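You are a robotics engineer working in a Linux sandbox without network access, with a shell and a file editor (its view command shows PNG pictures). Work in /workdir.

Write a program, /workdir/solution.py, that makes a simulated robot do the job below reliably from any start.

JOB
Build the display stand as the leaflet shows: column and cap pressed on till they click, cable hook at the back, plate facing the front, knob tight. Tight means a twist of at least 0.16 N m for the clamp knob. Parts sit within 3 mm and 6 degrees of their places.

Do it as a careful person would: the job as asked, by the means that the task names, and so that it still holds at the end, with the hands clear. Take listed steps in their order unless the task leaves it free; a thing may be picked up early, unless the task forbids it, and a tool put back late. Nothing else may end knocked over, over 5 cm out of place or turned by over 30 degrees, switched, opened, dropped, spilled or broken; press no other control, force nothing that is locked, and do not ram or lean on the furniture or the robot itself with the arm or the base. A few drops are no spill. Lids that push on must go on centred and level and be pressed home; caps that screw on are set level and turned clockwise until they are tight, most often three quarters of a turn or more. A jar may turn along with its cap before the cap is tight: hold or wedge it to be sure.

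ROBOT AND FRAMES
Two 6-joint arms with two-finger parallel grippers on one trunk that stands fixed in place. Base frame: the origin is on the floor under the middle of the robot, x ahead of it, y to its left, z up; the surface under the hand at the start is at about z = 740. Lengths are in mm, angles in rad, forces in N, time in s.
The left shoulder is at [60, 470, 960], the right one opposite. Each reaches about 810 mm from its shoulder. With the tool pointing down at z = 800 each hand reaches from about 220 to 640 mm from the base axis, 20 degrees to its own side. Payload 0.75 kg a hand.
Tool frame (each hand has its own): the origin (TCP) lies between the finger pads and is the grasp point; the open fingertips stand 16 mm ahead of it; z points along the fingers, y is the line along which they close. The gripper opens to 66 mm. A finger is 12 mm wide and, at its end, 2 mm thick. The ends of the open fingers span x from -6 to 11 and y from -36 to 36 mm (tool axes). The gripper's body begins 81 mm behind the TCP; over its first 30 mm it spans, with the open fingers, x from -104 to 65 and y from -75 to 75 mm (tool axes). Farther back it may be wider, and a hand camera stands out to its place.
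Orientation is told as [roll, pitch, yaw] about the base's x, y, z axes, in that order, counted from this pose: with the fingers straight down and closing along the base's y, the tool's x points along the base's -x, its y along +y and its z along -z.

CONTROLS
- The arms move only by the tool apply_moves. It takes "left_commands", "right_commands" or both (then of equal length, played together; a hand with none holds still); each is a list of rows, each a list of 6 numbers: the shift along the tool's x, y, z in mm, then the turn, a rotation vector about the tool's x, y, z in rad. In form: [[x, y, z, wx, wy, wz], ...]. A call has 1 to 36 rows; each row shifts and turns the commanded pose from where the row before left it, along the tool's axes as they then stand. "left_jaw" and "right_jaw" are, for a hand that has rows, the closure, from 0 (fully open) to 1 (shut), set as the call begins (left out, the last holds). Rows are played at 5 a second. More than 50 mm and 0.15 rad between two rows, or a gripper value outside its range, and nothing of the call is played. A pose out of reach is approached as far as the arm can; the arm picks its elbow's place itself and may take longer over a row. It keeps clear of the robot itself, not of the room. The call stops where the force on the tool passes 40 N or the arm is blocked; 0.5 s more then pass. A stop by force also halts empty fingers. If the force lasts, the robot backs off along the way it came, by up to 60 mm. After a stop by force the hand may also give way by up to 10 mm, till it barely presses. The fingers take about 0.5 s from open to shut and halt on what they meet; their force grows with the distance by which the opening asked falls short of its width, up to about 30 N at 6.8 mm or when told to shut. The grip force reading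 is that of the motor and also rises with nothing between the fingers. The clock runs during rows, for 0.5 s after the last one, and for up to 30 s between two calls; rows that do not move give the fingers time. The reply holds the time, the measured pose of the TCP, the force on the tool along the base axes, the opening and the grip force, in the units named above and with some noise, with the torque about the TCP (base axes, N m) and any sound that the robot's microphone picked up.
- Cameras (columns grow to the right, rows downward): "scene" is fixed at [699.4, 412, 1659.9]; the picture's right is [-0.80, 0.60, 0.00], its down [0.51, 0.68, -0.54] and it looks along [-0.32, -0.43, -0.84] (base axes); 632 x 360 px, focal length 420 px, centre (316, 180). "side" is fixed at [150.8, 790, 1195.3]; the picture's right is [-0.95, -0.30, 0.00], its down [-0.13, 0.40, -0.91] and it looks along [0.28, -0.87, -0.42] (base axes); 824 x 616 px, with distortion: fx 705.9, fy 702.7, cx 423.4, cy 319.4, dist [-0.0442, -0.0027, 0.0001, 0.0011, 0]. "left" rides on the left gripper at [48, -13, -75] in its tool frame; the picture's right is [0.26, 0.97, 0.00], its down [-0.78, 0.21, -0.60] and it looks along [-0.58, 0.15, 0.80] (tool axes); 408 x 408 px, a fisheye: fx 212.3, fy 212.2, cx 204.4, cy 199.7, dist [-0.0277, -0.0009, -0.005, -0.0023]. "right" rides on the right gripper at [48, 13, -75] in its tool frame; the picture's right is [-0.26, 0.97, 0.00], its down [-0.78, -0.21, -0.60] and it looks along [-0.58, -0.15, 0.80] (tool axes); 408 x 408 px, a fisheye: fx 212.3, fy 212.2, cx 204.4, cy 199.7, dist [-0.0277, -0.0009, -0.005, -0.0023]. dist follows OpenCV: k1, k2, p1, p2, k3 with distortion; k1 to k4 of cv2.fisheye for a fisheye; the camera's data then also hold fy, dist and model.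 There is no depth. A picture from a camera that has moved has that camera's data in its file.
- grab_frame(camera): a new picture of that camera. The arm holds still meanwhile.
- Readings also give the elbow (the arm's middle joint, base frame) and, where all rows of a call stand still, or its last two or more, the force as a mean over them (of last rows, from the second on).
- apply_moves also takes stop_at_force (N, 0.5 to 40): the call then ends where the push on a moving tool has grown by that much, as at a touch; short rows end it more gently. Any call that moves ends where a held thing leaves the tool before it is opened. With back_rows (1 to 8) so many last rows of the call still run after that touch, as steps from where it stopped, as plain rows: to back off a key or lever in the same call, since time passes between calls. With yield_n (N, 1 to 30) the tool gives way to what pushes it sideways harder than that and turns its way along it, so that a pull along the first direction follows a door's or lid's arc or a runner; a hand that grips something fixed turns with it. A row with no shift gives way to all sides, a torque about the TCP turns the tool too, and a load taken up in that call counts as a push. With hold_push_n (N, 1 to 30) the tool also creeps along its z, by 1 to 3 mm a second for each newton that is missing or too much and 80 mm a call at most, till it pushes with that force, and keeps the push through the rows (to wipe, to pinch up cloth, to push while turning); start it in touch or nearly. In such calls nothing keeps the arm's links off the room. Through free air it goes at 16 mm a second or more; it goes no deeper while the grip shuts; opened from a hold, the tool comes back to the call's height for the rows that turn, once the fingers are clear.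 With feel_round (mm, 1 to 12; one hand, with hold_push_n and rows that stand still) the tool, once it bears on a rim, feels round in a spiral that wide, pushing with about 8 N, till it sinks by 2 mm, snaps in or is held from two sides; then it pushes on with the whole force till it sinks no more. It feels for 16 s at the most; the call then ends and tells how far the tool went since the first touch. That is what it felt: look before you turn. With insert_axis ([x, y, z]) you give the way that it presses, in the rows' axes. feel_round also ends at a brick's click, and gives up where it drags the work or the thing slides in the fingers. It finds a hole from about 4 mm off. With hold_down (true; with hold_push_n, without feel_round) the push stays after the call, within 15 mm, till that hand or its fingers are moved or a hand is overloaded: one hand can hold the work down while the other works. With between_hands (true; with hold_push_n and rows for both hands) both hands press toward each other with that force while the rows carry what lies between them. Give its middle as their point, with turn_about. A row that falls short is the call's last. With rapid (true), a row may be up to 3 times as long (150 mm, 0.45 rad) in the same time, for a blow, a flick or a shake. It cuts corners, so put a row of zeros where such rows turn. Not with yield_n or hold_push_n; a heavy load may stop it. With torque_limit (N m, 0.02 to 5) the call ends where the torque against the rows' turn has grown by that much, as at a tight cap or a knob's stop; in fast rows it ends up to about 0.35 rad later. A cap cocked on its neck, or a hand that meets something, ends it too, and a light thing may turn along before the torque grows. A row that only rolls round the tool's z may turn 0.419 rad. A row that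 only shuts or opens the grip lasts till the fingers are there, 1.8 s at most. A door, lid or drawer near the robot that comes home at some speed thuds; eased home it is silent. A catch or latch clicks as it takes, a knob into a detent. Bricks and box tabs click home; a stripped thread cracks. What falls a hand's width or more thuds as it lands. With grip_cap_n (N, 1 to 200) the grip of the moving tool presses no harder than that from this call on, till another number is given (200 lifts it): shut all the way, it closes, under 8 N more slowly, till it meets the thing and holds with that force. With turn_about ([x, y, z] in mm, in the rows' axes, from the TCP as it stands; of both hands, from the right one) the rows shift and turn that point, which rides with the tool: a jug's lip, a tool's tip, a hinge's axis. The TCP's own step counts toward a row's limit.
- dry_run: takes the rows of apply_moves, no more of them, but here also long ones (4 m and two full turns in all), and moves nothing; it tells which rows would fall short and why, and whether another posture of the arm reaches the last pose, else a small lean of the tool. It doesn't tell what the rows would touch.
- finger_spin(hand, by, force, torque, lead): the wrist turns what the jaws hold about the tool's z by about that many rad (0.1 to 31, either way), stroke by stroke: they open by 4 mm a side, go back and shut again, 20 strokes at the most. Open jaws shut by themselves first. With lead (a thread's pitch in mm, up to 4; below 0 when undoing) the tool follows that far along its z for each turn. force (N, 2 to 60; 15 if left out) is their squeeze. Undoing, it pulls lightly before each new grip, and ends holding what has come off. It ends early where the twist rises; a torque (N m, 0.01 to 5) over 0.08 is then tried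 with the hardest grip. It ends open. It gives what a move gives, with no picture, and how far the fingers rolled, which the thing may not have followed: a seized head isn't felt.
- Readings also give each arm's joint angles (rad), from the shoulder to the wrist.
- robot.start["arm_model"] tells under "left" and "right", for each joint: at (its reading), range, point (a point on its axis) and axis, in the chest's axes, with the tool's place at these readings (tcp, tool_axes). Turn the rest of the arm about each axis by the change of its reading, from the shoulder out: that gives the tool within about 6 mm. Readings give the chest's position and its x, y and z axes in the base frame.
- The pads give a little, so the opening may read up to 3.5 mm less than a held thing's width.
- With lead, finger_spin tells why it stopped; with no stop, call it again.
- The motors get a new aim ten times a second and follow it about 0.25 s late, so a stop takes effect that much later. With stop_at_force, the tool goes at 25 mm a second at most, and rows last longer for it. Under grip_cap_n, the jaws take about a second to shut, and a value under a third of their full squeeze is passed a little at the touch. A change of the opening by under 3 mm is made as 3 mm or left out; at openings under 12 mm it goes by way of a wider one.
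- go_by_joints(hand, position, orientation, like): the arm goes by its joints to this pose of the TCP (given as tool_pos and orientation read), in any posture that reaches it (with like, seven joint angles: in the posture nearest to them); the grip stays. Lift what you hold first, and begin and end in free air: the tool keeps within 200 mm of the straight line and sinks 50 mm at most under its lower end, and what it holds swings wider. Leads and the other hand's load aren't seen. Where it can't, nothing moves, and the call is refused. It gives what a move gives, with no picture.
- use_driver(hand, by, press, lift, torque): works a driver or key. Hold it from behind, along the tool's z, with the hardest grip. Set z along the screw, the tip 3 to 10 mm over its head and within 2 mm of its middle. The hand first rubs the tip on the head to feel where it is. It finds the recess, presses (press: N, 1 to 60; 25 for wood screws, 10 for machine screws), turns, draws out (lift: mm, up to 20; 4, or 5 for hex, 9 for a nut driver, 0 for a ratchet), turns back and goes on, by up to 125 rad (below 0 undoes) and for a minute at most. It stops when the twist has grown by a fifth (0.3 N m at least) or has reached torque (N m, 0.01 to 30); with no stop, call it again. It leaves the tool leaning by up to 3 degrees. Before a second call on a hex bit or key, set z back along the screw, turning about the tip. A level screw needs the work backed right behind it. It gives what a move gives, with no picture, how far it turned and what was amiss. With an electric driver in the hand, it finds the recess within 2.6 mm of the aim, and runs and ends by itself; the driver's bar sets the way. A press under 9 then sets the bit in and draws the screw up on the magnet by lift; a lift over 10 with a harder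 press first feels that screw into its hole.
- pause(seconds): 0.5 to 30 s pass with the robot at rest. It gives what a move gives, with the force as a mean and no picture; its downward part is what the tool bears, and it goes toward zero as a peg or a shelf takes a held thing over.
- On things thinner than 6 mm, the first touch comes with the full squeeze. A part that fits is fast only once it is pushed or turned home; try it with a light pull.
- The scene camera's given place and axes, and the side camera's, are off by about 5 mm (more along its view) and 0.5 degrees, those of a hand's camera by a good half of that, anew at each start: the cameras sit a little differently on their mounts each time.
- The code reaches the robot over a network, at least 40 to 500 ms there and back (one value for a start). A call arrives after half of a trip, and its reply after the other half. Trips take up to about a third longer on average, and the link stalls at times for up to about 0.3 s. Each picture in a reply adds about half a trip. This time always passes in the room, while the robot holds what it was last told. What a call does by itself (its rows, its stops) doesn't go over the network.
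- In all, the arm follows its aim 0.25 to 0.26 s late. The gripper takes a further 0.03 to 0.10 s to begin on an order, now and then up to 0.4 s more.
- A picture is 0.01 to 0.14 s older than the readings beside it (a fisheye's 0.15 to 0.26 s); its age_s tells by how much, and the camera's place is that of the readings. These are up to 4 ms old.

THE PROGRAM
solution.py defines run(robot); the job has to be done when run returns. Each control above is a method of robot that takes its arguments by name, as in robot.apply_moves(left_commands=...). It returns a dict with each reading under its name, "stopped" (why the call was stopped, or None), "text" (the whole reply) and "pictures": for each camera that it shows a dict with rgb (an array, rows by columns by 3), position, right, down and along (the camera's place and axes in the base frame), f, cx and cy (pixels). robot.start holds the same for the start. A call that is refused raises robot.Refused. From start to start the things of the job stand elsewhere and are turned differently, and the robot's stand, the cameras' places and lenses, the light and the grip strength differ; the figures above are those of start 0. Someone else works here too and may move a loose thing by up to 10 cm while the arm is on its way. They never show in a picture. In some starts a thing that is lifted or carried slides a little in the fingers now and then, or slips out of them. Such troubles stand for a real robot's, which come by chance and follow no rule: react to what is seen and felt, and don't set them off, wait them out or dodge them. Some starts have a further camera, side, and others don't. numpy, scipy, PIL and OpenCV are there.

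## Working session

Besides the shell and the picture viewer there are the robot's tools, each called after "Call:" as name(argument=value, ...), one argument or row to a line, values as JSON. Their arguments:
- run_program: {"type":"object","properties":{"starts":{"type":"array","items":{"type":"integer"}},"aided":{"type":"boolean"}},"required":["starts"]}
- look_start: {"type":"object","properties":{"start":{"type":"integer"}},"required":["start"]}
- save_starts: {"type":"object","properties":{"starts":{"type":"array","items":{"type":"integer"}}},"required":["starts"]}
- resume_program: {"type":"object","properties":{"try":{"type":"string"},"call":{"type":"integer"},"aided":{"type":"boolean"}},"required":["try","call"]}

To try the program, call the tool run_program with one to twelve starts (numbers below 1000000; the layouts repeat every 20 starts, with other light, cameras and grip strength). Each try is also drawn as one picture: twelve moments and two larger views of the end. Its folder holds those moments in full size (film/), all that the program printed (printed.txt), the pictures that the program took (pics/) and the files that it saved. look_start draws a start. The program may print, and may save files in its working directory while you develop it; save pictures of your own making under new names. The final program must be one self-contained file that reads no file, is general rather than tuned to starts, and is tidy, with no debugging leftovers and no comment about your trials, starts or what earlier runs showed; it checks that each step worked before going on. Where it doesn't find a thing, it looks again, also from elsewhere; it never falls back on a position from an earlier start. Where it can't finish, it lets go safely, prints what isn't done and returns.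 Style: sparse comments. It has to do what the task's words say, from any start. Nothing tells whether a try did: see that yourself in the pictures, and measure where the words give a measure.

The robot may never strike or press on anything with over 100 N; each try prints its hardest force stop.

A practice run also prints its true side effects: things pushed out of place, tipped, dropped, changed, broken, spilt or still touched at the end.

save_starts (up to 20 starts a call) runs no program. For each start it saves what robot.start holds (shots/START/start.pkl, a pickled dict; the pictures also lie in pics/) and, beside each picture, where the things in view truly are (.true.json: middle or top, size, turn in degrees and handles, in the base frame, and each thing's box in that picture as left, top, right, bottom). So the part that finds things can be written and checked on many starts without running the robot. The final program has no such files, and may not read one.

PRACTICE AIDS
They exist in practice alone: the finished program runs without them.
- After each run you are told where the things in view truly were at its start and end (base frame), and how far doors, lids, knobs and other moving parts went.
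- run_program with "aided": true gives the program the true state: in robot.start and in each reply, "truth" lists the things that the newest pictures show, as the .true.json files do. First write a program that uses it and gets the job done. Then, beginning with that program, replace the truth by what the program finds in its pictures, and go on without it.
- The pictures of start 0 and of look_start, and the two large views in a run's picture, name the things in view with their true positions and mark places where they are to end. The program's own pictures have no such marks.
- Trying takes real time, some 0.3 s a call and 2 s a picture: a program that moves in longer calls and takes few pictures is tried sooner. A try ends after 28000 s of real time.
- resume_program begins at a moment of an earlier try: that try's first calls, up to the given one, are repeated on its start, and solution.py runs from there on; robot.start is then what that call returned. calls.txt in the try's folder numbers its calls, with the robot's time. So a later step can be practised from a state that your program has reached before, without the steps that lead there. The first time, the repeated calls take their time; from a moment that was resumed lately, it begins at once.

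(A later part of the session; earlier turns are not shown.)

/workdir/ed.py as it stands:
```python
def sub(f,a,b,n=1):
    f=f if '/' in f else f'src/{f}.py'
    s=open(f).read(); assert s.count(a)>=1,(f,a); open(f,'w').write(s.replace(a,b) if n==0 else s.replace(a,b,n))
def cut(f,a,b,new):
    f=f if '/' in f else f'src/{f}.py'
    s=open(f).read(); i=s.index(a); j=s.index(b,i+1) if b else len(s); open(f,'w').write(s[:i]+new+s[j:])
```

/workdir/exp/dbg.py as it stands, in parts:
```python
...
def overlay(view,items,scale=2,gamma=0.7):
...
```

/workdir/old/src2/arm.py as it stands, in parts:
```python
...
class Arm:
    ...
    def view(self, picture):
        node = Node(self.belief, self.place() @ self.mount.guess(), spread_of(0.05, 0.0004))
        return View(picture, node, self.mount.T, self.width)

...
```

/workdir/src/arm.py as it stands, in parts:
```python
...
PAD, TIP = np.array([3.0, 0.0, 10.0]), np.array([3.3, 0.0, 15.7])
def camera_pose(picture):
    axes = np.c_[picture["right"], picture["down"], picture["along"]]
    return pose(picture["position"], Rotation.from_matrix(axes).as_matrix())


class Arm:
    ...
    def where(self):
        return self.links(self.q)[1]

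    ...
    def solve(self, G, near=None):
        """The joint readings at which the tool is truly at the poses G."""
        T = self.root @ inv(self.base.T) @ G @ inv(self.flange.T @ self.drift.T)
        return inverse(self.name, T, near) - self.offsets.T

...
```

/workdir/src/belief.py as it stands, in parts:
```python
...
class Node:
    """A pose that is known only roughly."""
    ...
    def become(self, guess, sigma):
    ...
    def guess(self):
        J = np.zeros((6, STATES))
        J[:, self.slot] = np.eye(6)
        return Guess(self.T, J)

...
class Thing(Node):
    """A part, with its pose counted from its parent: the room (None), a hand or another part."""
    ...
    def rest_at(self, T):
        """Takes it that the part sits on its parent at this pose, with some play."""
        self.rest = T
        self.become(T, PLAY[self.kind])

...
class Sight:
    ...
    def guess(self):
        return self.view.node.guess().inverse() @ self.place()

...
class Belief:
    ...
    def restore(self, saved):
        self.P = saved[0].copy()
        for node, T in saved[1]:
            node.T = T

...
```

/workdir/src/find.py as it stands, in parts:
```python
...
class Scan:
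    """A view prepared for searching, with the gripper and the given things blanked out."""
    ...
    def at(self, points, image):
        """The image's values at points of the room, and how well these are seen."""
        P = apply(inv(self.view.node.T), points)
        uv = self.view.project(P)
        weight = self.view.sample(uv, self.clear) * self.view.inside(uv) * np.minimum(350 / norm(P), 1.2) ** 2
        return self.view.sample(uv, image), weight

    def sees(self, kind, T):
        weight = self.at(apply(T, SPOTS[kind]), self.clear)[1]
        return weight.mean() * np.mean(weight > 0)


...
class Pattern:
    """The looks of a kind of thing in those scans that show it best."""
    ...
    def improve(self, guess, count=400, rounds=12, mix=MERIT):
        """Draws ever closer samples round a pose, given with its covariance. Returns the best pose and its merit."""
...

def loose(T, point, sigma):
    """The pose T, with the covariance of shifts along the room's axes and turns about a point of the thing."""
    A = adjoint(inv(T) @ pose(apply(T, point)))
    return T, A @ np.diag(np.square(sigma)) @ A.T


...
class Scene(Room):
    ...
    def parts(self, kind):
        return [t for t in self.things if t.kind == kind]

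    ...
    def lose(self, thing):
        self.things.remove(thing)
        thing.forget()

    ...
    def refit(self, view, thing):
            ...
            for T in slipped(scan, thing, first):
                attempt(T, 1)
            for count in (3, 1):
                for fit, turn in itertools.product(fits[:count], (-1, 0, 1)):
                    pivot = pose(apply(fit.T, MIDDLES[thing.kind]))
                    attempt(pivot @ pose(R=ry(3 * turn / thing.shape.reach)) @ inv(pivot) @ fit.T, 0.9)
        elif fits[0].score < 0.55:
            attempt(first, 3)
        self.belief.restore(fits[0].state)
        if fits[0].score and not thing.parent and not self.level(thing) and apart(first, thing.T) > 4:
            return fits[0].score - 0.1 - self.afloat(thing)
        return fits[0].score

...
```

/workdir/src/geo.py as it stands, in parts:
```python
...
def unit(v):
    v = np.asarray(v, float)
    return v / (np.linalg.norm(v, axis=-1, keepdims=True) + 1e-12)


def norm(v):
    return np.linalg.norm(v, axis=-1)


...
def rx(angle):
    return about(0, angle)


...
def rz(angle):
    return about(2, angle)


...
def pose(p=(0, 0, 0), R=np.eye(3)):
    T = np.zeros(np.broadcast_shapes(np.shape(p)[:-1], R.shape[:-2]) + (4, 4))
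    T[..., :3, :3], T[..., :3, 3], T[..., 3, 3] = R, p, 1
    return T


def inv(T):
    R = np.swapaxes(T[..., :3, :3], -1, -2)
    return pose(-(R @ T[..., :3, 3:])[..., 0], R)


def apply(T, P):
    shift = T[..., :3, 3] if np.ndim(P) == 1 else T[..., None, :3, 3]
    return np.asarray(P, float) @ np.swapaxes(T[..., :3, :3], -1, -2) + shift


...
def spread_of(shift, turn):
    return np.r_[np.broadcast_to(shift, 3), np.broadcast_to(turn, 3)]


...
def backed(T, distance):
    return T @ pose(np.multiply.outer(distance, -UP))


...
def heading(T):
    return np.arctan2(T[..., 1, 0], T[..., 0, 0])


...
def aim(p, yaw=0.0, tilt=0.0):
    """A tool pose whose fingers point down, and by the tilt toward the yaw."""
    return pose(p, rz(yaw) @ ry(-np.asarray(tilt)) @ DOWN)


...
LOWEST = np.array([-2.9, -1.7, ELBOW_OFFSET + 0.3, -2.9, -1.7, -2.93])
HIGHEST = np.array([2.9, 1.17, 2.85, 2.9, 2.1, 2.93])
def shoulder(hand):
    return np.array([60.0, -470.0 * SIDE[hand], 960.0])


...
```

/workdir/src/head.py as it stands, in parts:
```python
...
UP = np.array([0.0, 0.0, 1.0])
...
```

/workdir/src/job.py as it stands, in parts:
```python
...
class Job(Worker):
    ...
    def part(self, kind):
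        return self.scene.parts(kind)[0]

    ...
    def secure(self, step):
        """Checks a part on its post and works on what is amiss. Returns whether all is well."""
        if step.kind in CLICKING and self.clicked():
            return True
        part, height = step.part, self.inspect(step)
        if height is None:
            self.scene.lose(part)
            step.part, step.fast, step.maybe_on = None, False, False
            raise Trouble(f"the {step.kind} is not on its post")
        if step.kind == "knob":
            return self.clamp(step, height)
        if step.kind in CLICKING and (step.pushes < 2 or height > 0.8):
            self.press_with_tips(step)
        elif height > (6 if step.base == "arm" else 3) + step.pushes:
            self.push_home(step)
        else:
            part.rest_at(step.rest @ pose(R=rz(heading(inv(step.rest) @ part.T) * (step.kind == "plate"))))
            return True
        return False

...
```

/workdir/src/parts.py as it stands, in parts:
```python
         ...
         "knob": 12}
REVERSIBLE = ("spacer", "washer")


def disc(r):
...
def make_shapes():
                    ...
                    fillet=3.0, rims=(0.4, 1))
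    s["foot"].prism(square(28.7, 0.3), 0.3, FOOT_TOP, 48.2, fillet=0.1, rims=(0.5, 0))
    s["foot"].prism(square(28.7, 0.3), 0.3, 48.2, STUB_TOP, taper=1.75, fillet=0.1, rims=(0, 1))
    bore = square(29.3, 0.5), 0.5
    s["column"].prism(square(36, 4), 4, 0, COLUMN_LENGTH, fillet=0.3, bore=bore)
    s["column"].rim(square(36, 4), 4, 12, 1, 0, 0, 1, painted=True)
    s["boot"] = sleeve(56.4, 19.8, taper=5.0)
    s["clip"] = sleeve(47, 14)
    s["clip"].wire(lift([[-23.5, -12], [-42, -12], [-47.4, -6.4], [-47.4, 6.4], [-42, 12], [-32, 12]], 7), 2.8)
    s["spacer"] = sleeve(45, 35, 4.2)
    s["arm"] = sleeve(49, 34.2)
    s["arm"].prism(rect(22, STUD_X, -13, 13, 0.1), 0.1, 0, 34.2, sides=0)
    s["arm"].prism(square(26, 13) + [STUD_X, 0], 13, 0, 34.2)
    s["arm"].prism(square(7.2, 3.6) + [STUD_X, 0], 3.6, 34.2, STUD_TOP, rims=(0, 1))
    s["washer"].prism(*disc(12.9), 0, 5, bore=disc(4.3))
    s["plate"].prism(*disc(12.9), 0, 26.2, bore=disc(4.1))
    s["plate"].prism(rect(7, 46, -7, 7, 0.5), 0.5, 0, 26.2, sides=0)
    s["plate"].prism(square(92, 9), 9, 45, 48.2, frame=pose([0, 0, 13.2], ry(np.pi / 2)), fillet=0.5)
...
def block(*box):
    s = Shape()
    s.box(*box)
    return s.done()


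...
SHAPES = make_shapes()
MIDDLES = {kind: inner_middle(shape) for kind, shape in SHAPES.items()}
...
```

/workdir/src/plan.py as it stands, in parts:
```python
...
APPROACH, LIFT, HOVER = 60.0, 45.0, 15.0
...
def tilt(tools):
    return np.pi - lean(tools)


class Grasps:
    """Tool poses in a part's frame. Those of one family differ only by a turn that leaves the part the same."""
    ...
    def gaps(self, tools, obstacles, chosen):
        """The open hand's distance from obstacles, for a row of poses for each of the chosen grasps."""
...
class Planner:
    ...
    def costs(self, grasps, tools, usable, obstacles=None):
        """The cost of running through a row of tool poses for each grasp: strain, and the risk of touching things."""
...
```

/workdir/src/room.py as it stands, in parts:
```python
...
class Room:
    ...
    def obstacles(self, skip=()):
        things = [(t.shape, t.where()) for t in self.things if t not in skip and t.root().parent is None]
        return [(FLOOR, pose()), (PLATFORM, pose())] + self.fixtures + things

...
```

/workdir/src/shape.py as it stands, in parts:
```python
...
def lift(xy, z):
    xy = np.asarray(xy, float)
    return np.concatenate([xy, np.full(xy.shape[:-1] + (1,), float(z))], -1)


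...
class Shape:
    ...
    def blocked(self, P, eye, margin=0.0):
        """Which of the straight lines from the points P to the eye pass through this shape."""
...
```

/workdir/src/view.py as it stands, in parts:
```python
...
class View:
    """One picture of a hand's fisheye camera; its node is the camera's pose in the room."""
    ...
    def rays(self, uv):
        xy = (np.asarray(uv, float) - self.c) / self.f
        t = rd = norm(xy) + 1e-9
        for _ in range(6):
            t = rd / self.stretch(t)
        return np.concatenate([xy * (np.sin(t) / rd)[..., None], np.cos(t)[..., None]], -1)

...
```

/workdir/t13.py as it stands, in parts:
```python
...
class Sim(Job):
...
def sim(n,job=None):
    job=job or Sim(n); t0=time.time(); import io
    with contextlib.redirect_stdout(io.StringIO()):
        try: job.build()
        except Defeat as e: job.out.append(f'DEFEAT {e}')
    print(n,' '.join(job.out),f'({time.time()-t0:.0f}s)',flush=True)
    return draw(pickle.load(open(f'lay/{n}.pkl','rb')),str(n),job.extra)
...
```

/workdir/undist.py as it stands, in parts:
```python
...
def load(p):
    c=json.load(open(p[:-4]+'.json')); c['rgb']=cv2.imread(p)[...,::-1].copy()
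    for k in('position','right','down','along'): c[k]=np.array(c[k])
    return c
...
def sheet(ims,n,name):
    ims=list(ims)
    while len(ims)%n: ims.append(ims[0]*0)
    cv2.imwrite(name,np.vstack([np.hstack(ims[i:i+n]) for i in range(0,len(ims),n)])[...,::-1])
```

```bash
cd /workdir; cat src/view.py | sed -n 1,111p; cat t56.py; cat t13.py | head -50
```

```text
# Pictures

LENS_CIRCLE = 1.055


def crowding(uv):
    """How many of the points fall on about the same pixels as each of them."""
    return np.exp(-cdist(uv, uv, "sqeuclidean").clip(0, 40) / 2.9).sum(1)


class View:
    """One picture of a hand's fisheye camera; its node is the camera's pose in the room."""

    def __init__(self, picture, node, mount, width):
        self.rgb = np.ascontiguousarray(picture["rgb"])
        self.image = self.rgb.astype(np.float32)
        self.f = np.array([picture["f"], picture["fy"]])
        self.c = np.array([picture["cx"], picture["cy"]])
        self.dist = [float(k) for k in picture["dist"]]
        self.node, self.mount, self.width = node, mount, width
        self.screens = []

    def project(self, P):
        x, y, z = np.moveaxis(P, -1, 0)
        r = np.sqrt(x * x + y * y + 1e-12)
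        t = np.arctan2(r, z)
        scale = t * self.stretch(t) / r
        return np.stack([v * scale * f + c for v, f, c in zip((x, y), self.f.tolist(), self.c.tolist())], -1)

    def stretch(self, angle):
        k, t2 = self.dist, np.minimum(angle, 1.3) ** 2
        return 1 + t2 * (k[0] + t2 * (k[1] + t2 * (k[2] + t2 * k[3])))

    def rays(self, uv):
        xy = (np.asarray(uv, float) - self.c) / self.f
        t = rd = norm(xy) + 1e-9
        for _ in range(6):
            t = rd / self.stretch(t)
        return np.concatenate([xy * (np.sin(t) / rd)[..., None], np.cos(t)[..., None]], -1)

    def inside(self, uv, border=4):
        framed = ((uv > border) & (uv < np.array(self.rgb.shape[1::-1]) - 1 - border)).all(-1)
        return framed & (norm(uv - self.c) < LENS_CIRCLE * self.f[0] - border)

    def sample(self, uv, image):
        flat = uv.reshape(-1, 2).astype(np.float32)
        count = len(flat)
        flat = np.concatenate([flat, np.zeros((1024 - count % 1024, 2), np.float32)])
        out = cv2.remap(image, flat.reshape(-1, 1024, 2), None, cv2.INTER_LINEAR, borderMode=cv2.BORDER_REPLICATE)
        return out.reshape((len(flat),) + image.shape[2:])[:count].reshape(uv.shape[:-1] + image.shape[2:])

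    def behind_hand(self, P, margin=1.2):
        """Which points, given in the camera's frame, the gripper hides."""
        Q, eye = apply(self.mount, P), self.mount[:3, 3]
        hidden = unit(Q - eye)[:, 2] < 0.07
        for s in (1, -1):
            flip, shift = np.array([1, s, 1]), np.array([0, self.width / 2, 0])
            hidden |= FINGER.blocked(Q * flip - shift, eye * flip - shift, margin)
        return hidden

    def hidden(self, P, others):
        """Which points, given in the camera's frame, are out of view."""
        hidden = ~self.inside(self.project(P))
        hidden[~hidden] = self.behind_hand(P[~hidden])
        for shape, T in self.screens + list(others):
            X = inv(T) @ self.node.T
            Q, eye = apply(X, P), X[:3, 3]
            share = np.clip((Q - eye) @ (shape.centre - eye) / (dot(Q - eye, Q - eye) + 1e-9), 0, 1)
            near = ~hidden & (norm(eye + share[:, None] * (Q - eye) - shape.centre) < shape.reach)
            if near.any():
                hidden[near] = shape.blocked(Q[near], eye)
        return hidden

    def edges(self, shape, X, others=(), spacing=3.0):
        """The visible edge points of a shape whose pose in the camera's frame is X."""
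        eye = inv(X)[:3, 3]
        near = max(norm(eye - shape.centre) - 0.5 * shape.reach, 60)
        found = shape.outline(eye, max(1, int(round(spacing * near / self.f[0] / shape.step))))
        P = apply(X, found[0] + 0.5 * found[2])
        keep = self.inside(self.project(P)) if others is None else ~self.hidden(P, others)
        p, t, m, weight, contour = (column[keep] for column in found)
        return p, t, m, weight / crowding(self.project(apply(X, p))), contour

    def linearise(self, X, p, t, m):
        """Pixel places, outward pixel normals, and the pixels gained along these by small moves of the shape."""
        pc = apply(X, p)
        uv = self.project(pc)
        J = np.stack([(self.project(pc + 0.01 * e) - uv) / 0.01 for e in X[:3, :3].T], -1)
        d = unit(np.einsum("nij,nj->ni", J, t))
        n = np.c_[d[:, 1], -d[:, 0]]
        n *= np.where(dot(n, np.einsum("nij,nj->ni", J, m)) < 0, -1, 1)[:, None]
        g = np.einsum("ni,nij->nj", n, J)
        return uv, n, np.c_[g, np.cross(p, g)]

    def search(self, uv, n, spread):
        """The offset of the likeliest picture edge near each point, and its strength from 0 to 1."""
        reach = np.ceil(2.2 * spread + 0.5) + 1
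        s = np.arange(-reach, reach + 0.01, 0.5)
        sideways = np.array([-1.5, -0.5, 0.5, 1.5])[:, None] * np.c_[-n[:, 1], n[:, 0]][:, None, None]
        colour = self.sample(uv[:, None, None] + s[:, None, None] * n[:, None, None] + sideways, self.image).mean(2)
        step = norm(colour[:, 3:] - colour[:, :-3]) / np.sqrt(3)
        level = (colour[:, 3:] + colour[:, :-3]).mean(-1) / 2
        strength = (step ** 2 / (step ** 2 + (3.0 + 0.08 * level) ** 2))[:, 1:-1]
        s = ((s[3:] + s[:-3]) / 2)[1:-1]
        a, b, c = step[:, :-2], step[:, 1:-1], step[:, 2:]
        merit = np.where((b >= a) & (b > c), strength * b ** 0.3, 0) * np.exp(-0.5 * (s / (1.3 * spread)) ** 2)
        k = np.arange(len(uv)), merit.argmax(1)
        offset = s[k[1]] + 0.25 * np.clip((a[k] - c[k]) / np.minimum(a[k] - 2 * b[k] + c[k], -1e-6), -1, 1)
        return offset, strength[k] * (merit[k] > 0)


exec(open('t44.py').read().split("if __name__=='__main__':\n  ims")[0])
import sys,re
cv2.setNumThreads(1)
KW=dict(trust=float(os.environ.get("TRUST",0.55)))
def cases():
    for d in sorted(glob.glob('runs/032_start*')):
        for l in open(d+'/printed.txt'):
            m=re.match(r'\[(\d+)\]\s+picked',l)
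            if m:
                f=glob.glob(f'{d}/ck_{int(m[1]):04d}_*.pkl')
                if f: yield f[0]
def gap(kind,A,B):
    S=turns_of(kind)
    if kind in REVERSIBLE: S=np.r_[S,pose(SHAPES[kind].centre,rx(np.pi))@pose(-SHAPES[kind].centre)@S]
    d=difference(A@pose(MIDDLES[kind]),B@S@pose(MIDDLES[kind]))
    if TURNS[kind]==12: return norm(d[:,:3]).min(),np.degrees(min(lean(inv(A)@B@S)))
    k=norm(d[:,3:]).argmin(); return norm(d[k,:3]),np.degrees(norm(d[k,3:]))
if __name__=='__main__':
  part_n,parts=int(sys.argv[1]),int(sys.argv[2]); only=sys.argv[3:] 
  for i,f in enumerate(cases()):
    if i%parts!=part_n: continue
    job=load(f); arm=job.holder()
    if not arm or only and arm.held.kind not in only: continue
    part=arm.held; view=job.views[-1]; sc=job.scene
    Tc=part.T; s0=sc.refit(view,part); T0=part.T; e0=gap(part.kind,Tc,T0); before=job.belief.save(); rng=np.random.default_rng(i); out=[]
    for size in (0.35,0.7,1.0):
        job.belief.restore(before)
        turn=rng.choice([-1,1])*size*rng.uniform(0.2,1.0)*(0.3 if part.kind=='column' else 1); a=rng.uniform(0,6.3); sh=size*12*np.array([np.cos(a),0,np.sin(a)])
        part.T=pose(PAD+sh,ry(turn))@pose(-PAD)@T0
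        t=time.time(); s=sc.refit(view,part); e=gap(part.kind,T0,part.T)
        out.append(f"{'BAD' if e[0]>2.5 or e[1]>5 else 'ok '} {s:.2f} {e[0]:4.1f}mm {e[1]:3.0f}d {time.time()-t:2.0f}s")
    print(f[14:],part.kind,f"{s0:.2f} {e0[0]:.1f} {e0[1]:.0f}",("JUMP" if e0[0]>1.5 or e0[1]>3 else ""),"|",' | '.join(out),flush=True)
import os; os.environ['OPENBLAS_NUM_THREADS']='1'
exec(open('t11.py').read().replace("if __name__=='__main__'","if 0"))
st=pickle.load(open('shots/0/start.pkl','rb'))
class Sim(Job):
    def __init__(s,n,shift=None):
        class Rb: start=st; Refused=KeyError
        super().__init__(Rb); sc=s.scene; s.out=[]; s.extra=[]
        L=pickle.load(open(f'lay/{n}.pkl','rb')); sc.board.T=L[0][1]
        for k,T in L[1:]: sc.things.append(Thing(s.belief,k,T,np.zeros(6)))
        sc.furnish(); s.check=os.environ.get('ROUTE')
        for a in s.arms:
            s.jump(a,posture(a,*PARK)); a.straight=lambda G,*x,a=a,**k: s.jump(a,a.chain(line(a.where(),G))[-1])
    def jump(s,arm,q): arm.angles=q; arm.reading=forward(arm.name,q)
    def go(s,arm,q,opening=None):
        for a,g,o in ((arm.partner,posture(arm.partner,*PARK),None),(arm,q,opening)):
            if s.check and norm(a.q-g)>0.1:
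                try: s.scene.route(a,g,hand_cloud(max(o or 0,a.width),a.held))
                except Trouble:
                    s.fail=(a,a.q,g,o,a.width)
                    if s.check=='stop': raise KeyboardInterrupt
                    raise
            s.jump(a,g)
        if opening is not None: arm.width=opening
    def pick(s,arm,part,tool,width):
        G=part.T@tool; s.go(arm,arm.solve(backed(G,APPROACH)),min(width+SLACK,OPEN)); s.jump(arm,arm.solve(raised(G,LIFT),arm.q))
        s.out.append(f'{part.kind[:4]}:{arm.name[0]}t{np.degrees(tilt(G)):.0f}e{arm.solve(G)[2]:.1f}')
        part.parent=arm; part.T=inv(tool); arm.held=part; arm.width=arm.held_width=width-1.5; s.planner.tried=[]; s.mishaps=0
    def put(s,arm,S):
        p=arm.held; s.go(arm,arm.solve(raised(S,LIFT)@inv(p.T))); s.jump(arm,arm.solve(S@inv(p.T),arm.q)); p.parent=None; p.T=S; s.let_go(arm); s.extra.append((p.kind,S)); s.out.append('PUT')
    def rake(s,arm,part,tool,pull):
        s.out.append(f'RAKE:{arm.name[0]}t{np.degrees(tilt(part.T@tool)):.0f}e{arm.solve(part.T@tool)[2]:.1f} {pull.round()}'); part.T=pose(pull)@part.T; s.extra.append((part.kind,part.T))
    def drag(s,arm,foot,tool,path):
        m=path[-1][:3,3]-path[0][:3,3]
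        s.out.append(f'DRAG:{arm.name[0]}{norm(m):.0f}dir{np.degrees(wrap(np.arctan2(m[1],m[0])-heading(foot.T))):.0f}t{np.degrees(tilt(tool)):.0f}')
        foot.T=path[-1]; s.extra.append(('foot',foot.T))
    def install(s,step,arm,seat,low):
        p,base=arm.held,s.part(step.base); G=raised(base.where()@seat,step.entry+HOVER)@inv(p.T); s.go(arm,arm.solve(G))
        s.out[-1]+=f'>{s.planner.choose_seat(step,arm)[0]:.1f}t{np.degrees(tilt(G)):.0f}e{arm.q[2]:.1f}l{low:.0f}'
        s.jump(arm,arm.solve(raised(base.where()@seat,low)@inv(p.T),arm.q))
        step.part,p.parent,arm.held=p,base,None; p.rest_at(step.rest); s.let_go(arm)
    def let_go(s,arm):
        arm.held=None; arm.width=min(arm.width+SLACK+2,OPEN); s.scene.withdraw(arm)
    def secure(s,step):
        arm,q=s.planner.choose_view(step.part); s.go(arm,q,OPEN); return True
    def recover(s,t): s.out.append(f'[{t}]'); s.mishaps+=1
    def find_again(s,t): raise Defeat('unreachable '+t.kind)
def sim(n,job=None):
    job=job or Sim(n); t0=time.time(); import io
    with contextlib.redirect_stdout(io.StringIO()):
        try: job.build()
```

```bash
cd /workdir; grep -n "def wire" -A14 src/shape.py; grep -n "def blocked" -A16 src/shape.py; grep -n "class Thing" -A50 src/belief.py; grep -n "def become" -B1 -A10 src/belief.py; sed -n 1,25p t44.py; ls runs/*/ck_*_clip.pkl | wc -l
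```

```text
96:    def wire(self, path, radius):
97-        path = np.asarray(path, float)
98-        for a, b in zip(path, path[1:]):
99-            out, up = unit(np.cross(b - a, [0, 0, 1])), np.array([0, 0, 1.0])
100-            for n1, n2 in ((out, up), (up, -out), (-out, -up), (-up, out)):
101-                self.edge(a, b, n1, n2, radius)
102-            self.solid([end + 0.9 * radius * n for end in (a, b) for n in (out, up, -out, -up)])
103-
104-    def box(self, x0, x1, y0, y1, z0, z1):
105-        self.solid(list(itertools.product((x0, x1), (y0, y1), (z0, z1))))
106-
107-    def done(self):
108-        E = np.array(self.rows).reshape(-1, 14)
109-        n1, n2, r = E[:, 6:9], E[:, 9:12], E[:, 12:13]
110-        buried = [self.distance(E[:, :3] + a * (r + 0.4) - 0.3 * b) < 0 for a, b in ((n1, n2), (n2, n1))]
119:    def blocked(self, P, eye, margin=0.0):
120-        """Which of the straight lines from the points P to the eye pass through this shape."""
121-        hit = np.zeros(len(P), bool)
122-        margin = np.reshape(margin, (-1, 1))
123-        for planes, bore in self.pieces:
124-            t0, t1 = span(planes, P, eye, margin)
125-            inside = t0 < t1
126-            if bore is not None and inside.any():
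127-                s0, s1 = span(bore, P, eye, -margin)
128-                inside &= (t0 < s0) | (t1 > s1)
129-            hit |= inside
130-        return hit
131-
132-    def distance(self, P):
133-        """Roughly how far the points lie outside the shape."""
134-        best = np.full(P.shape[:-1], np.inf)
135-        for planes, bore in self.pieces:
72:class Thing(Node):
73-    """A part, with its pose counted from its parent: the room (None), a hand or another part."""
74-
75-    def __init__(self, belief, kind, guess, sigma, parent=None):
76-        super().__init__(belief, guess, sigma)
77-        self.kind, self.shape, self.parent = kind, SHAPES[kind], parent
78-        self.rest = None
79-
80-    def rest_at(self, T):
81-        """Takes it that the part sits on its parent at this pose, with some play."""
82-        self.rest = T
83-        self.become(T, PLAY[self.kind])
84-
85-    def place(self):
86-        return self.parent.place() @ self.guess() if self.parent else self.guess()
87-
88-    def where(self):
89-        return self.parent.where() @ self.T if self.parent else self.T
90-
91-    def root(self):
92-        return self.parent.root() if isinstance(self.parent, Thing) else self
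93-
94-    def hand_to(self, parent, sigma):
95-        place = self.place()
96-        self.become(parent.place().inverse() @ place if parent else place, sigma)
97-        self.parent = parent
98-
99-
100-class Sight:
101-    """The edges of a shape in one view."""
102-
103-    def __init__(self, view, shape, place, others=None):
104-        self.view, self.shape, self.place, self.others = view, shape, place, others
105-        self.score = self.count = self.support = 0.0
106-        self.hint = None
107-
108-    def guess(self):
109-        return self.view.node.guess().inverse() @ self.place()
110-
111-    def floor(self, X):
112-        eye = inv(X)[:3, 3]
113-        N = np.diag([0.0] * 3 + [0.004 ** 2] * 3)
114-        N[:3, :3] = (0.1 + 0.0008 * norm(eye)) ** 2 * np.eye(3) + 0.003 ** 2 * np.outer(eye, eye)
115-        return N
116-
117-    def search(self, uv, n, spread):
118-        return self.view.search(uv, n, spread)
119-
120-    def measure(self, X, spread, fresh):
121-        if not spread:
122-            H = np.diag(spread_of(1, 1e4)) * (self.hint is not None)
33-
34:    def become(self, guess, sigma):
35-        guess = guess if isinstance(guess, Guess) else Guess(guess)
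36-        P, k = self.belief.P, self.slot
37-        cross = guess.J @ P
38-        own = cross @ guess.J.T + np.diag(np.square(sigma))
39-        P[k], P[:, k] = cross, cross.T
40-        P[k, k] = own
41-        self.T = guess.T.copy()
42-
43-    def loosen(self, sigma, pivot=pose()):
44-        A = adjoint(pivot)
exec(open('t21.py').read().split("if __name__")[0])
import time
def prep(run,n):
    cks=sorted((int(f.split('_')[-2]),f) for f in glob.glob(f'runs/{run}/ck_*.pkl'))
    job=load([f for k,f in cks if k<n][-1])
    for a in job.arms: a.adrift=False
    arm=at2(job,run,n)
    job.robot.__dict__['grab_frame']=(lambda f:lambda camera:dict(f(camera),text=''))(job.robot.grab_frame)
    return job,arm
if __name__=='__main__':
  ims=[]
  _ab=Belief.absorb
  for run,n in (('029_start46',100),('029_start44',286)):
    job,arm=prep(run,n); part=arm.held; T0=part.T
    view=job.shoot(arm)
    job.belief.absorb([job.scene.sight(view,t) for t in job.scene.things if t is not part])
    ims.append(draw(view,[part]))
    def ab(s,sights,*a,**k):
        r=_ab(s,sights,*a,**k); x=sights[0]; print(f'  score {x.score:.2f} count {x.count:.0f} support {x.support:.0f} merit {x.support-0.2*x.count:.0f}',f6(difference(T0,part.T))); return r
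    Belief.absorb=ab
    print(job.scene.refit(view,part)); Belief.absorb=_ab
    ims.append(draw(view,[part]))
  from undist import sheet
  sheet([i[100:500,150:650] for i in ims],2,'pics/a.png')
212
```

```bash
cd /workdir; cat > e1.py <<'EOF'
from ed import *
sub('parts','''REVERSIBLE = ("spacer", "washer")
''','''REVERSIBLE = ("spacer", "washer")
HOOK = lift([[-23.5, -12], [-42, -12], [-47.4, -6.4], [-47.4, 6.4], [-42, 12], [-32, 12]], 7)
''')
sub('parts','''    s["clip"].wire(lift([[-23.5, -12], [-42, -12], [-47.4, -6.4], [-47.4, 6.4], [-42, 12], [-32, 12]], 7), 2.8)
''','''    s["clip"].wire(HOOK, 2.8)
''')
sub('find','''def loose(T, point, sigma):''','''def hook_shown(scan, T):
    """How much of the clip's hook shows as a red wire, where it would be with the clip at the pose T."""
    wire = np.concatenate([np.linspace(a, b, int(norm(b - a) / 2), endpoint=False) for a, b in zip(HOOK, HOOK[1:])])
    eye = apply(inv(T), scan.view.node.T[:3, 3])
    free = ~block(-26, 26, -26, 26, -2, 16).blocked(wire + 700 * unit(wire - eye), eye)
    side = 6 * unit(np.cross(np.gradient(wire, axis=0), wire - eye))
    (on, *beside), weight = scan.at(apply(T, np.array([wire, wire + side, wire - side])), scan.tints["red"])
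    return np.mean((on - np.minimum(*beside)) * free * (weight[0] > 0))


def loose(T, point, sigma):''')
EOF
python3 e1.py; cat > t58.py <<'EOF'
exec(open('t44.py').read().split("if __name__=='__main__':\n  ims")[0])
import sys
cv2.setNumThreads(1)
Q=pose(R=rz(np.arange(4)*np.pi/2))
for f in sorted(glob.glob('runs/03[23]*/ck_*_clip.pkl')+glob.glob('runs/03[23]*/ck_*_boot.pkl')):
    try: job=load(f)
    except Exception as e: print(f,'x',e); continue
    c=job.scene.parts('clip')
    if not c or not job.views: continue
    c=c[0]; view=job.views[-1]; scan=Scan(view)
    if scan.sees('clip',c.where())<0.1: continue
    e=[hook_shown(scan,T) for T in c.where()@Q]
    print(f[5:],'held' if isinstance(c.parent,Arm) else 'post' if c.parent else 'loose',np.round(e,2),'!!!' if max(e[1:])>0.1 else '',flush=True)
EOF
time python3 t58.py > o1.txt; grep -c . o1.txt; grep -E "held" o1.txt | cut -c1-90; grep '!!!' o1.txt
```

```text
119
032_start100/ck_0081_clip.pkl held [ 0. -0.  0.  0.] 
032_start101/ck_0116_clip.pkl held [0. 0. 0. 0.] 
032_start103/ck_0113_clip.pkl held [0. 0. 0. 0.] 
032_start105/ck_0156_clip.pkl held [0.79 0.   0.   0.  ] 
032_start108/ck_0116_clip.pkl held [ 0. -0.  0.  0.] 
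032_start109/ck_0088_clip.pkl held [ 0.88  0.    0.   -0.  ] 
032_start109/ck_0106_clip.pkl held [0.63 0.   0.   0.  ] 
032_start113/ck_0152_clip.pkl held [ 0.73 -0.    0.    0.  ] 
032_start113/ck_0169_clip.pkl held [ 0.62  0.    0.   -0.  ] 
032_start114/ck_0233_clip.pkl held [0.   0.   0.15 0.  ] !!!
032_start116/ck_0126_clip.pkl held [0.76 0.   0.   0.  ] 
032_start116/ck_0144_clip.pkl held [0.88 0.   0.   0.  ] 
032_start117/ck_0128_clip.pkl held [0.88 0.   0.04 0.  ] 
032_start117/ck_0143_clip.pkl held [0. 0. 0. 0.] 
032_start119/ck_0142_clip.pkl held [0.75 0.   0.   0.  ] 
032_start119/ck_0159_clip.pkl held [ 0.    0.02  0.   -0.  ] 
032_start79/ck_0129_clip.pkl held [0.64 0.   0.   0.  ] 
032_start79/ck_0145_clip.pkl held [ 0.    0.06  0.   -0.  ] 
033_start122/ck_0109_clip.pkl held [0.65 0.   0.   0.06] 
033_start122/ck_0128_clip.pkl held [0. 0. 0. 0.] 
033_start124/ck_0101_clip.pkl held [0. 0. 0. 0.] 
033_start126/ck_0080_clip.pkl held [0.72 0.   0.   0.  ] 
033_start126/ck_0097_clip.pkl held [0. 0. 0. 0.] 
033_start127/ck_0125_clip.pkl held [0.72 0.   0.   0.  ] 
033_start127/ck_0145_clip.pkl held [ 0. -0.  0.  0.] 
033_start130/ck_0106_clip.pkl held [ 0.57  0.    0.   -0.  ] 
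033_start130/ck_0123_clip.pkl held [0. 0. 0. 0.] 
033_start131/ck_0132_clip.pkl held [0. 0. 0. 0.] 
033_start132/ck_0106_clip.pkl held [ 0.63  0.    0.   -0.  ] 
033_start134/ck_0217_clip.pkl held [0.8 0.  0.  0. ] 
033_start134/ck_0233_clip.pkl held [ 0. -0.  0.  0.] 
033_start135/ck_0106_clip.pkl held [0.87 0.   0.   0.  ] 
033_start135/ck_0124_clip.pkl held [ 0.  0. -0.  0.] 
033_start136/ck_0104_clip.pkl held [0.73 0.   0.   0.  ] 
033_start136/ck_0121_clip.pkl held [0.92 0.   0.   0.  ] 
033_start138/ck_0123_clip.pkl held [0.92 0.   0.   0.  ] 
033_start138/ck_0139_clip.pkl held [ 0. -0. -0.  0.] 
033_start139/ck_0127_clip.pkl held [0.79 0.   0.   0.  ] 
033_start139/ck_0142_clip.pkl held [ 0.72 -0.    0.   -0.  ] 
033_start139/ck_0158_clip.pkl held [0.   0.01 0.   0.  ] 
032_start105/ck_0170_clip.pkl post [0.   0.21 0.   0.38] !!!
032_start109/ck_0096_clip.pkl loose [0.57 0.28 0.01 0.  ] !!!
032_start114/ck_0186_boot.pkl loose [0.85 0.   0.   0.12] !!!
032_start114/ck_0225_clip.pkl loose [0.9 0.  0.  0.1] !!!
032_start114/ck_0233_clip.pkl held [0.   0.   0.15 0.  ] !!!
032_start116/ck_0133_clip.pkl loose [0.34 0.15 0.   0.  ] !!!
032_start117/ck_0135_clip.pkl loose [0.6  0.19 0.14 0.  ] !!!
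033_start126/ck_0088_clip.pkl loose [ 0.39  0.49  0.   -0.01] !!!
033_start127/ck_0133_clip.pkl loose [0.2  0.19 0.   0.  ] !!!
033_start134/ck_0224_clip.pkl loose [-0.   -0.    0.    0.29] !!!
033_start135/ck_0113_clip.pkl loose [0.72 0.   0.34 0.49] !!!
033_start136/ck_0111_clip.pkl loose [0.39 0.19 0.   0.  ] !!!
033_start136/ck_0130_clip.pkl post [0.03 0.14 0.   0.04] !!!
033_start138/ck_0130_clip.pkl loose [ 0.72 -0.    0.3   0.26] !!!
033_start139/ck_0134_clip.pkl loose [0.05 0.02 0.   0.15] !!!
033_start139/ck_0149_clip.pkl loose [0.   0.   0.33 0.03] !!!
real	0m25.403s
user	0m12.852s
sys	0m0.650s
```

```bash
cd /workdir; cat > t59.py <<'EOF'
exec(open('t44.py').read().split("if __name__=='__main__':\n  ims")[0])
import json
Q=pose(R=rz(np.arange(4)*np.pi/2)); ims=[]
for name,uv,dist,w in (('148_left',(199,88),190,0),('150_left',(178,98),150,59),('152_left',(177,122),120,59),('158_left',(183,127),95,46),('160_left',(183,127),95,46),('176_right',(165,148),95,46),('178_right',(165,148),95,46)):
    p=json.load(open(f'runs/036_start219/pics/{name}.json')); p['rgb']=cv2.imread(f'runs/036_start219/pics/{name}.png')[...,::-1]
    job=load('runs/033_start139/ck_0119_clip.pkl'); arm=[a for a in job.arms if a.name in name][0]
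    node=Node(job.belief,camera_pose(p),spread_of(0.05,0.0004)); view=View(p,node,arm.given_mount,w); scan=Scan(view)
    out=[]
    for d in (0.8,1,1.25):
      for yaw in np.arange(0,6.28,0.3):
        c=apply(node.T,dist*d*view.rays(np.array(uv)*1.2)); T=pose(c-7*UP,rz(yaw))
        out.append(Pattern([scan],'clip',T).improve(loose(T,MIDDLES['clip'],spread_of(8,0.12)),200,8))
    T=max(out,key=lambda o:o[1])[0]
    T=Pattern([scan],'clip',T).improve(loose(T,MIDDLES['clip'],spread_of(2,0.04)),300,8)[0]
    print(name,np.round([hook_shown(scan,X) for X in T@Q],2),flush=True)
    ims.append(overlay(view,[(SHAPES['clip'],inv(node.T)@T,[])])[60:420,200:700])
from undist import sheet
sheet(ims,4,'pics/a.png')
EOF
time python3 t59.py
```

```text
148_left [0.91 0.   0.   0.  ]
150_left [0.9 0.  0.  0. ]
152_left [0.51 0.   0.   0.  ]
158_left [ 0.45  0.   -0.    0.  ]
160_left [0.48 0.   0.   0.  ]
176_right [0.   0.14 0.   0.  ]
178_right [0.  0.2 0.  0. ]
real	0m20.534s
user	0m14.109s
sys	0m0.182s
```

View /workdir/pics/a.png

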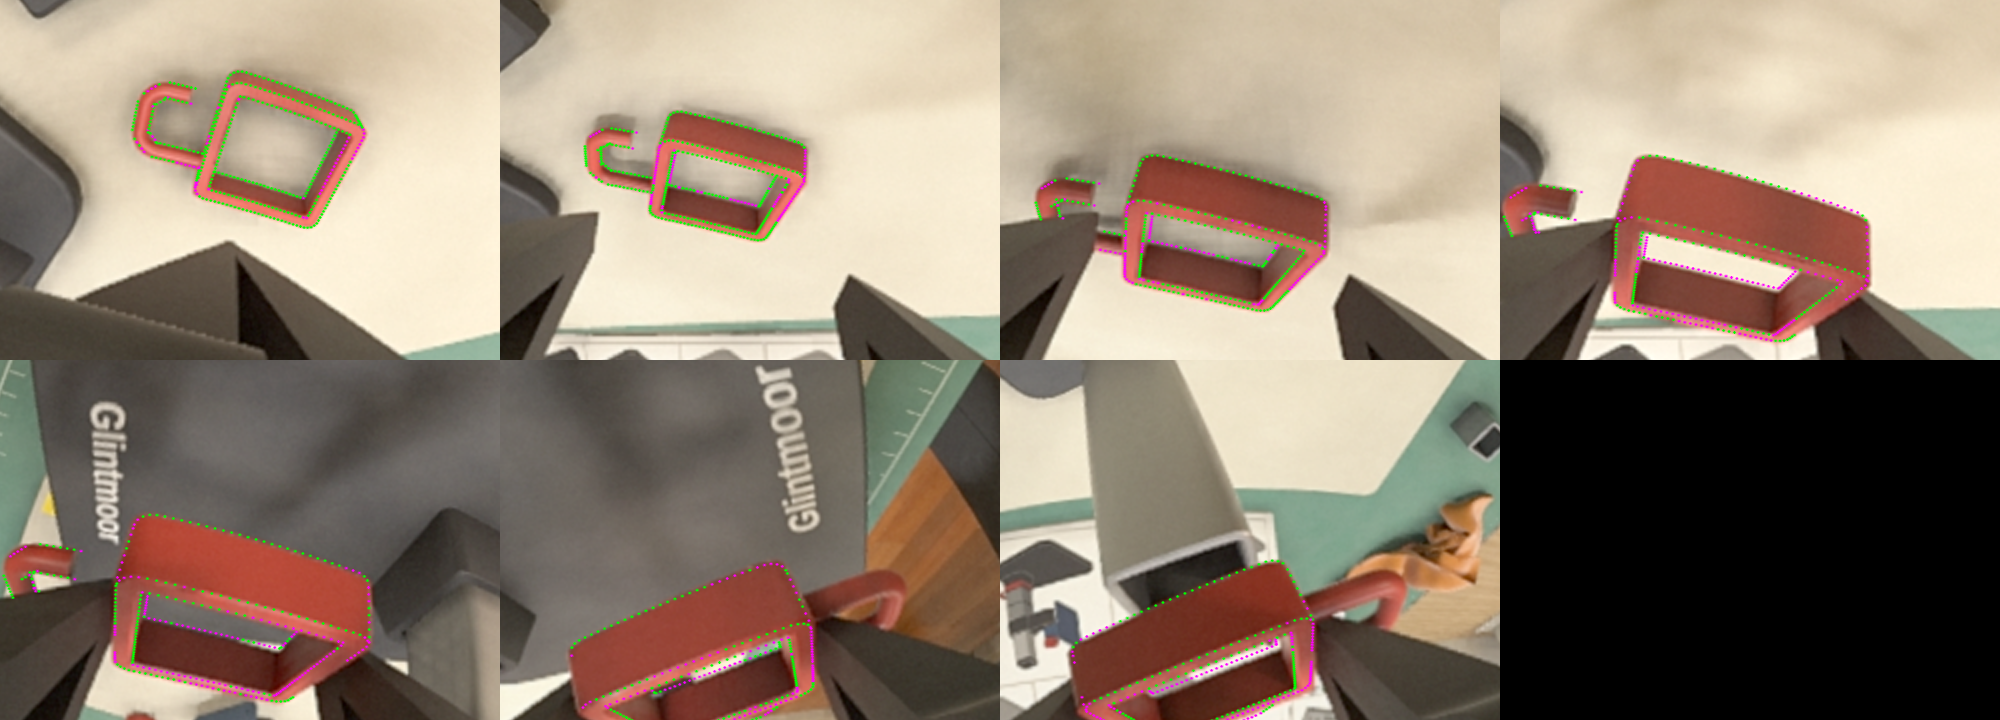

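```bash
cd /workdir; cat > e1.py <<'EOF'
from ed import *
sub('find','''def loose(T, point, sigma):''','''def hook_turn(scan, clip):
    """The clip's square fits in four ways. Returns by how much it must be turned for its hook to be where it shows."""
    turns = np.arange(4) * np.pi / 2
    shown = np.array([hook_shown(scan, T) for T in clip.where() @ pose(R=rz(turns))])
    return turns[shown.argmax()] if shown.max() > shown[0] + 0.35 else 0.0


def loose(T, point, sigma):''')
sub('find','''        self.belief.restore(fits[0].state)
''','''        self.belief.restore(fits[0].state)
        if thing.kind == "clip" and fits[0].score > 0.3:
            thing.become(thing.guess() @ pose(R=rz(hook_turn(scan, thing))), np.zeros(6))
''')
sub('job','''            part.rest_at(step.rest @ pose(R=rz(heading(inv(step.rest) @ part.T) * (step.kind == "plate"))))
''','''            if step.kind == "clip" and hook_turn(Scan(self.views[-1]), part):
                print("Not done: the cable hook is not at the back.")
            part.rest_at(step.rest @ pose(R=rz(heading(inv(step.rest) @ part.T) * (step.kind == "plate"))))
''')
EOF
python3 e1.py; cat > t60.py <<'EOF'
exec(open('t13.py').read().split("def sim(")[0])
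def stand(x,y,yaw,n=13):
    s=Sim(n); sc=s.scene
    for t in sc.things[1:]:
        if t.kind!='foot': sc.lose(t)
    F=pose([x,y,748],rz(np.radians(yaw-90)))@pose([-55,0,0]); s.part('foot').T=F
    for st in s.steps:
        t=Thing(s.belief,st.kind,st.rest@pose(R=rz(-0.17*(st.kind=='plate'))),np.zeros(6),s.part(st.base)); sc.things.append(t)
    return s
if __name__=='__main__':
  for x,y,yaw in ((431,-92,104),(402,-69,-7),(383,-51,153),(377,-48,168),(402,-79,129),(454,-96,-67),(365,-42,-93),(348,-93,88),(435,-68,-70),(440,-46,-89),(416,-112,47),(468,-78,-64),(450,-100,90),(450,-100,60),(450,-60,120)):
    s=stand(x,y,yaw); plate=s.part('plate')
    slants=np.arange(-0.4, 0.7, 0.1)
    tools = [aim([46.6, 0, 52], yw, slant) @ pose(-PAD) for yw in (np.pi / 2, -np.pi / 2) for slant in slants]
    g=Grasps('plate',tools,3.2,0.0,range(len(tools)),0.5); G=plate.where()@g.tool
    ways=backed(G[:,None],np.array([APPROACH,APPROACH/2,0]))
    c=s.planner.costs(g,ways,tilt(G)<1.1,s.scene.obstacles([plate])); c0=s.planner.costs(g,ways,tilt(G)<1.1)
    gap=g.gaps(ways,s.scene.obstacles([plate]),np.ones(len(tools),bool)).min(1)
    print(x,y,yaw,'best',c.min(1).round(1),'free',c0.min(1).round(1), 'n',np.isfinite(c).sum())
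    if (x,y)==(431,-92): print(gap.round(),c0.round(1),sep='\n')
EOF
python3 t60.py; grep -n "def aim" -A8 src/geo.py; grep -n "def strain" -A14 src/geo.py
```

```text
431 -92 104 best [inf 0.3] free [inf 0.3] n 1
[8. 8. 8. 8. 8. 8. 8. 8. 8. 8. 8. 8. 8. 8. 8. 8. 8. 8. 8. 8. 8. 8.]
[[inf inf inf inf inf inf inf inf inf inf inf inf inf inf inf inf inf inf inf inf inf inf]
 [inf inf inf inf inf inf inf inf inf inf 0.3 inf inf inf inf inf inf inf inf inf inf inf]]
402 -69 -7 best [inf  0.] free [inf  0.] n 20
383 -51 153 best [ 0. inf] free [ 0. inf] n 8
377 -48 168 best [ 0. inf] free [ 0. inf] n 10
402 -79 129 best [0.1 inf] free [0.1 inf] n 3
454 -96 -67 best [0.2 0. ] free [0.2 0. ] n 23
365 -42 -93 best [0. 0.] free [0. 0.] n 26
348 -93 88 best [inf  0.] free [inf  0.] n 12
435 -68 -70 best [0.1 0. ] free [0.1 0. ] n 23
440 -46 -89 best [0.1 0. ] free [0.1 0. ] n 20
416 -112 47 best [inf  0.] free [inf  0.] n 10
468 -78 -64 best [0.1 0. ] free [0.1 0. ] n 22
450 -100 90 best [inf 0.1] free [inf 0.1] n 4
450 -100 60 best [inf  0.] free [inf  0.] n 8
450 -60 120 best [0.1 inf] free [0.1 inf] n 1
104:def aim(p, yaw=0.0, tilt=0.0):
105-    """A tool pose whose fingers point down, and by the tilt toward the yaw."""
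106-    return pose(p, rz(yaw) @ ry(-np.asarray(tilt)) @ DOWN)
107-
108-
109-def line(A, B, step=8.0, turn=0.06):
110-    d = difference(A, B)
111-    count = int(max(norm(d[:3]) / step, norm(d[3:]) / turn)) + 1
112-    return moved(A, np.linspace(0, 1, count + 1)[1:, None] * d)
158:def strain(q, lenient=False):
159-    """A cost that grows toward a stretched arm or a straight wrist, and is infinite beyond the joints' range."""
160-    cost = 8 * np.clip(0.8 - q[..., 2], 0, None) ** 2 + 25 * np.clip(0.45 - np.abs(q[..., 4]), 0, None) ** 2
161-    cost = cost + 0.03 * (q[..., 3] ** 2 + q[..., 5] ** 2) + 0.3 * (q[..., 4] < 0)
162-    margin = lenient * np.array([0, 0, 0.17, 0, 0, 0.08])
163-    return np.where(((q > LOWEST - margin) & (q < HIGHEST + margin)).all(-1), cost, np.inf)
164-
165-
```

```bash
cd /workdir; cat > t61.py <<'EOF'
exec(open('t60.py').read().split("if __name__=='__main__':\n  for x,y,yaw")[0])
for x,y,yaw in ((431,-92,104),(402,-79,129),(450,-100,90),(450,-100,60),(450,-60,120),(470,-100,100),(470,-60,100),(430,-30,90),(450,0,90),(450,-150,90)):
    s=stand(x,y,yaw); plate=s.part('plate'); out=[]
    for slants,rolls in ((np.arange(-0.4,0.7,0.1),[0]),(np.arange(-0.9,1.05,0.1),[0]),(np.arange(-0.9,1.05,0.1),[-0.15,0,0.15])):
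        tools = [aim([46.6, 0, 52], yw, slant) @ pose(R=rx(r))@ pose(-PAD) for yw in (np.pi / 2, -np.pi / 2) for slant in slants for r in rolls]
        g=Grasps('plate',tools,3.2,0.0,range(len(tools)),0.5); G=plate.where()@g.tool
        ways=backed(G[:,None],np.array([APPROACH,APPROACH/2,0]))
        c=s.planner.costs(g,ways,tilt(G)<1.1,s.scene.obstacles([plate]))
        out.append(f'{c.min(1).round(1)} n {np.isfinite(c).sum()}')
    print(x,y,yaw,out,'stud',norm((plate.where()[:3,3]-shoulder('right'))[:2]).round(), [a.solve(plate.where()@aim([46.6,0,52],np.pi/2,0.)@pose(-PAD)).round(2) for a in s.arms])
print(LOWEST,HIGHEST)
EOF
python3 t61.py
```

```text
431 -92 104 ['[inf 0.3] n 1', '[0.3 0.2] n 15', '[0.2 0.1] n 43'] stud 543.0 [array([0.88, 1.09, 0.2 , 0.06, 1.87, 2.71]), array([ 0.73,  1.05,  0.2 ,  0.03,  1.95, -1.08])]
402 -79 129 ['[0.1 inf] n 3', '[0.1 inf] n 7', '[0.1 0.3] n 39'] stud 535.0 [array([ 0.89,  1.07,  0.2 ,  0.07,  1.87, -3.12]), array([ 0.84,  1.05,  0.2 ,  0.  ,  1.96, -1.41])]
450 -100 90 ['[inf 0.1] n 4', '[inf 0.1] n 13', '[0.7 0.1] n 40'] stud 549.0 [array([0.88, 1.11, 0.2 , 0.06, 1.87, 2.47]), array([ 0.67,  1.05,  0.2 ,  0.04,  1.95, -0.89])]
450 -100 60 ['[inf  0.] n 8', '[inf  0.] n 17', '[inf  0.] n 53'] stud 542.0 [array([0.92, 1.12, 0.2 , 0.03, 1.89, 1.98]), array([ 0.63,  0.94,  0.38,  0.06,  1.85, -0.41])]
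450 -60 120 ['[0.1 inf] n 1', '[0.1 inf] n 10', '[0.1 1. ] n 28'] stud 581.0 [array([0.82, 1.08, 0.2 , 0.07, 1.87, 2.93]), array([ 0.78,  1.07,  0.2 ,  0.01,  1.94, -1.31])]
470 -100 100 ['[inf inf] n 0', '[inf 0.3] n 7', '[0.3 0.1] n 23'] stud 566.0 [array([0.85, 1.11, 0.2 , 0.06, 1.86, 2.61]), array([ 0.67,  1.06,  0.2 ,  0.03,  1.94, -1.07])]
470 -60 100 ['[inf inf] n 0', '[0.3 0.3] n 7', '[0.2 0.2] n 23'] stud 593.0 [array([0.81, 1.1 , 0.2 , 0.06, 1.88, 2.57]), array([ 0.72,  1.07,  0.2 ,  0.03,  1.93, -1.02])]
430 -30 90 ['[inf 0.1] n 2', '[0.2 0.1] n 18', '[0.2 0.1] n 50'] stud 585.0 [array([0.83, 1.08, 0.2 , 0.06, 1.9 , 2.42]), array([ 0.78,  1.07,  0.2 ,  0.04,  1.93, -0.78])]
450 0 90 ['[inf inf] n 0', '[0.2 0.2] n 14', '[0.2 0.2] n 41'] stud 621.0 [array([0.78, 1.08, 0.2 , 0.05, 1.91, 2.37]), array([ 0.79,  1.08,  0.2 ,  0.04,  1.91, -0.77])]
450 -150 90 ['[inf 0.1] n 6', '[inf 0.1] n 15', '[inf  0.] n 46'] stud 517.0 [array([0.92, 1.12, 0.2 , 0.06, 1.86, 2.51]), array([ 0.6 ,  0.98,  0.31,  0.03,  1.91, -0.96])]
[-2.9  -1.7   0.5  -2.9  -1.7  -2.93] [2.9  1.17 2.85 2.9  2.1  2.93]
```

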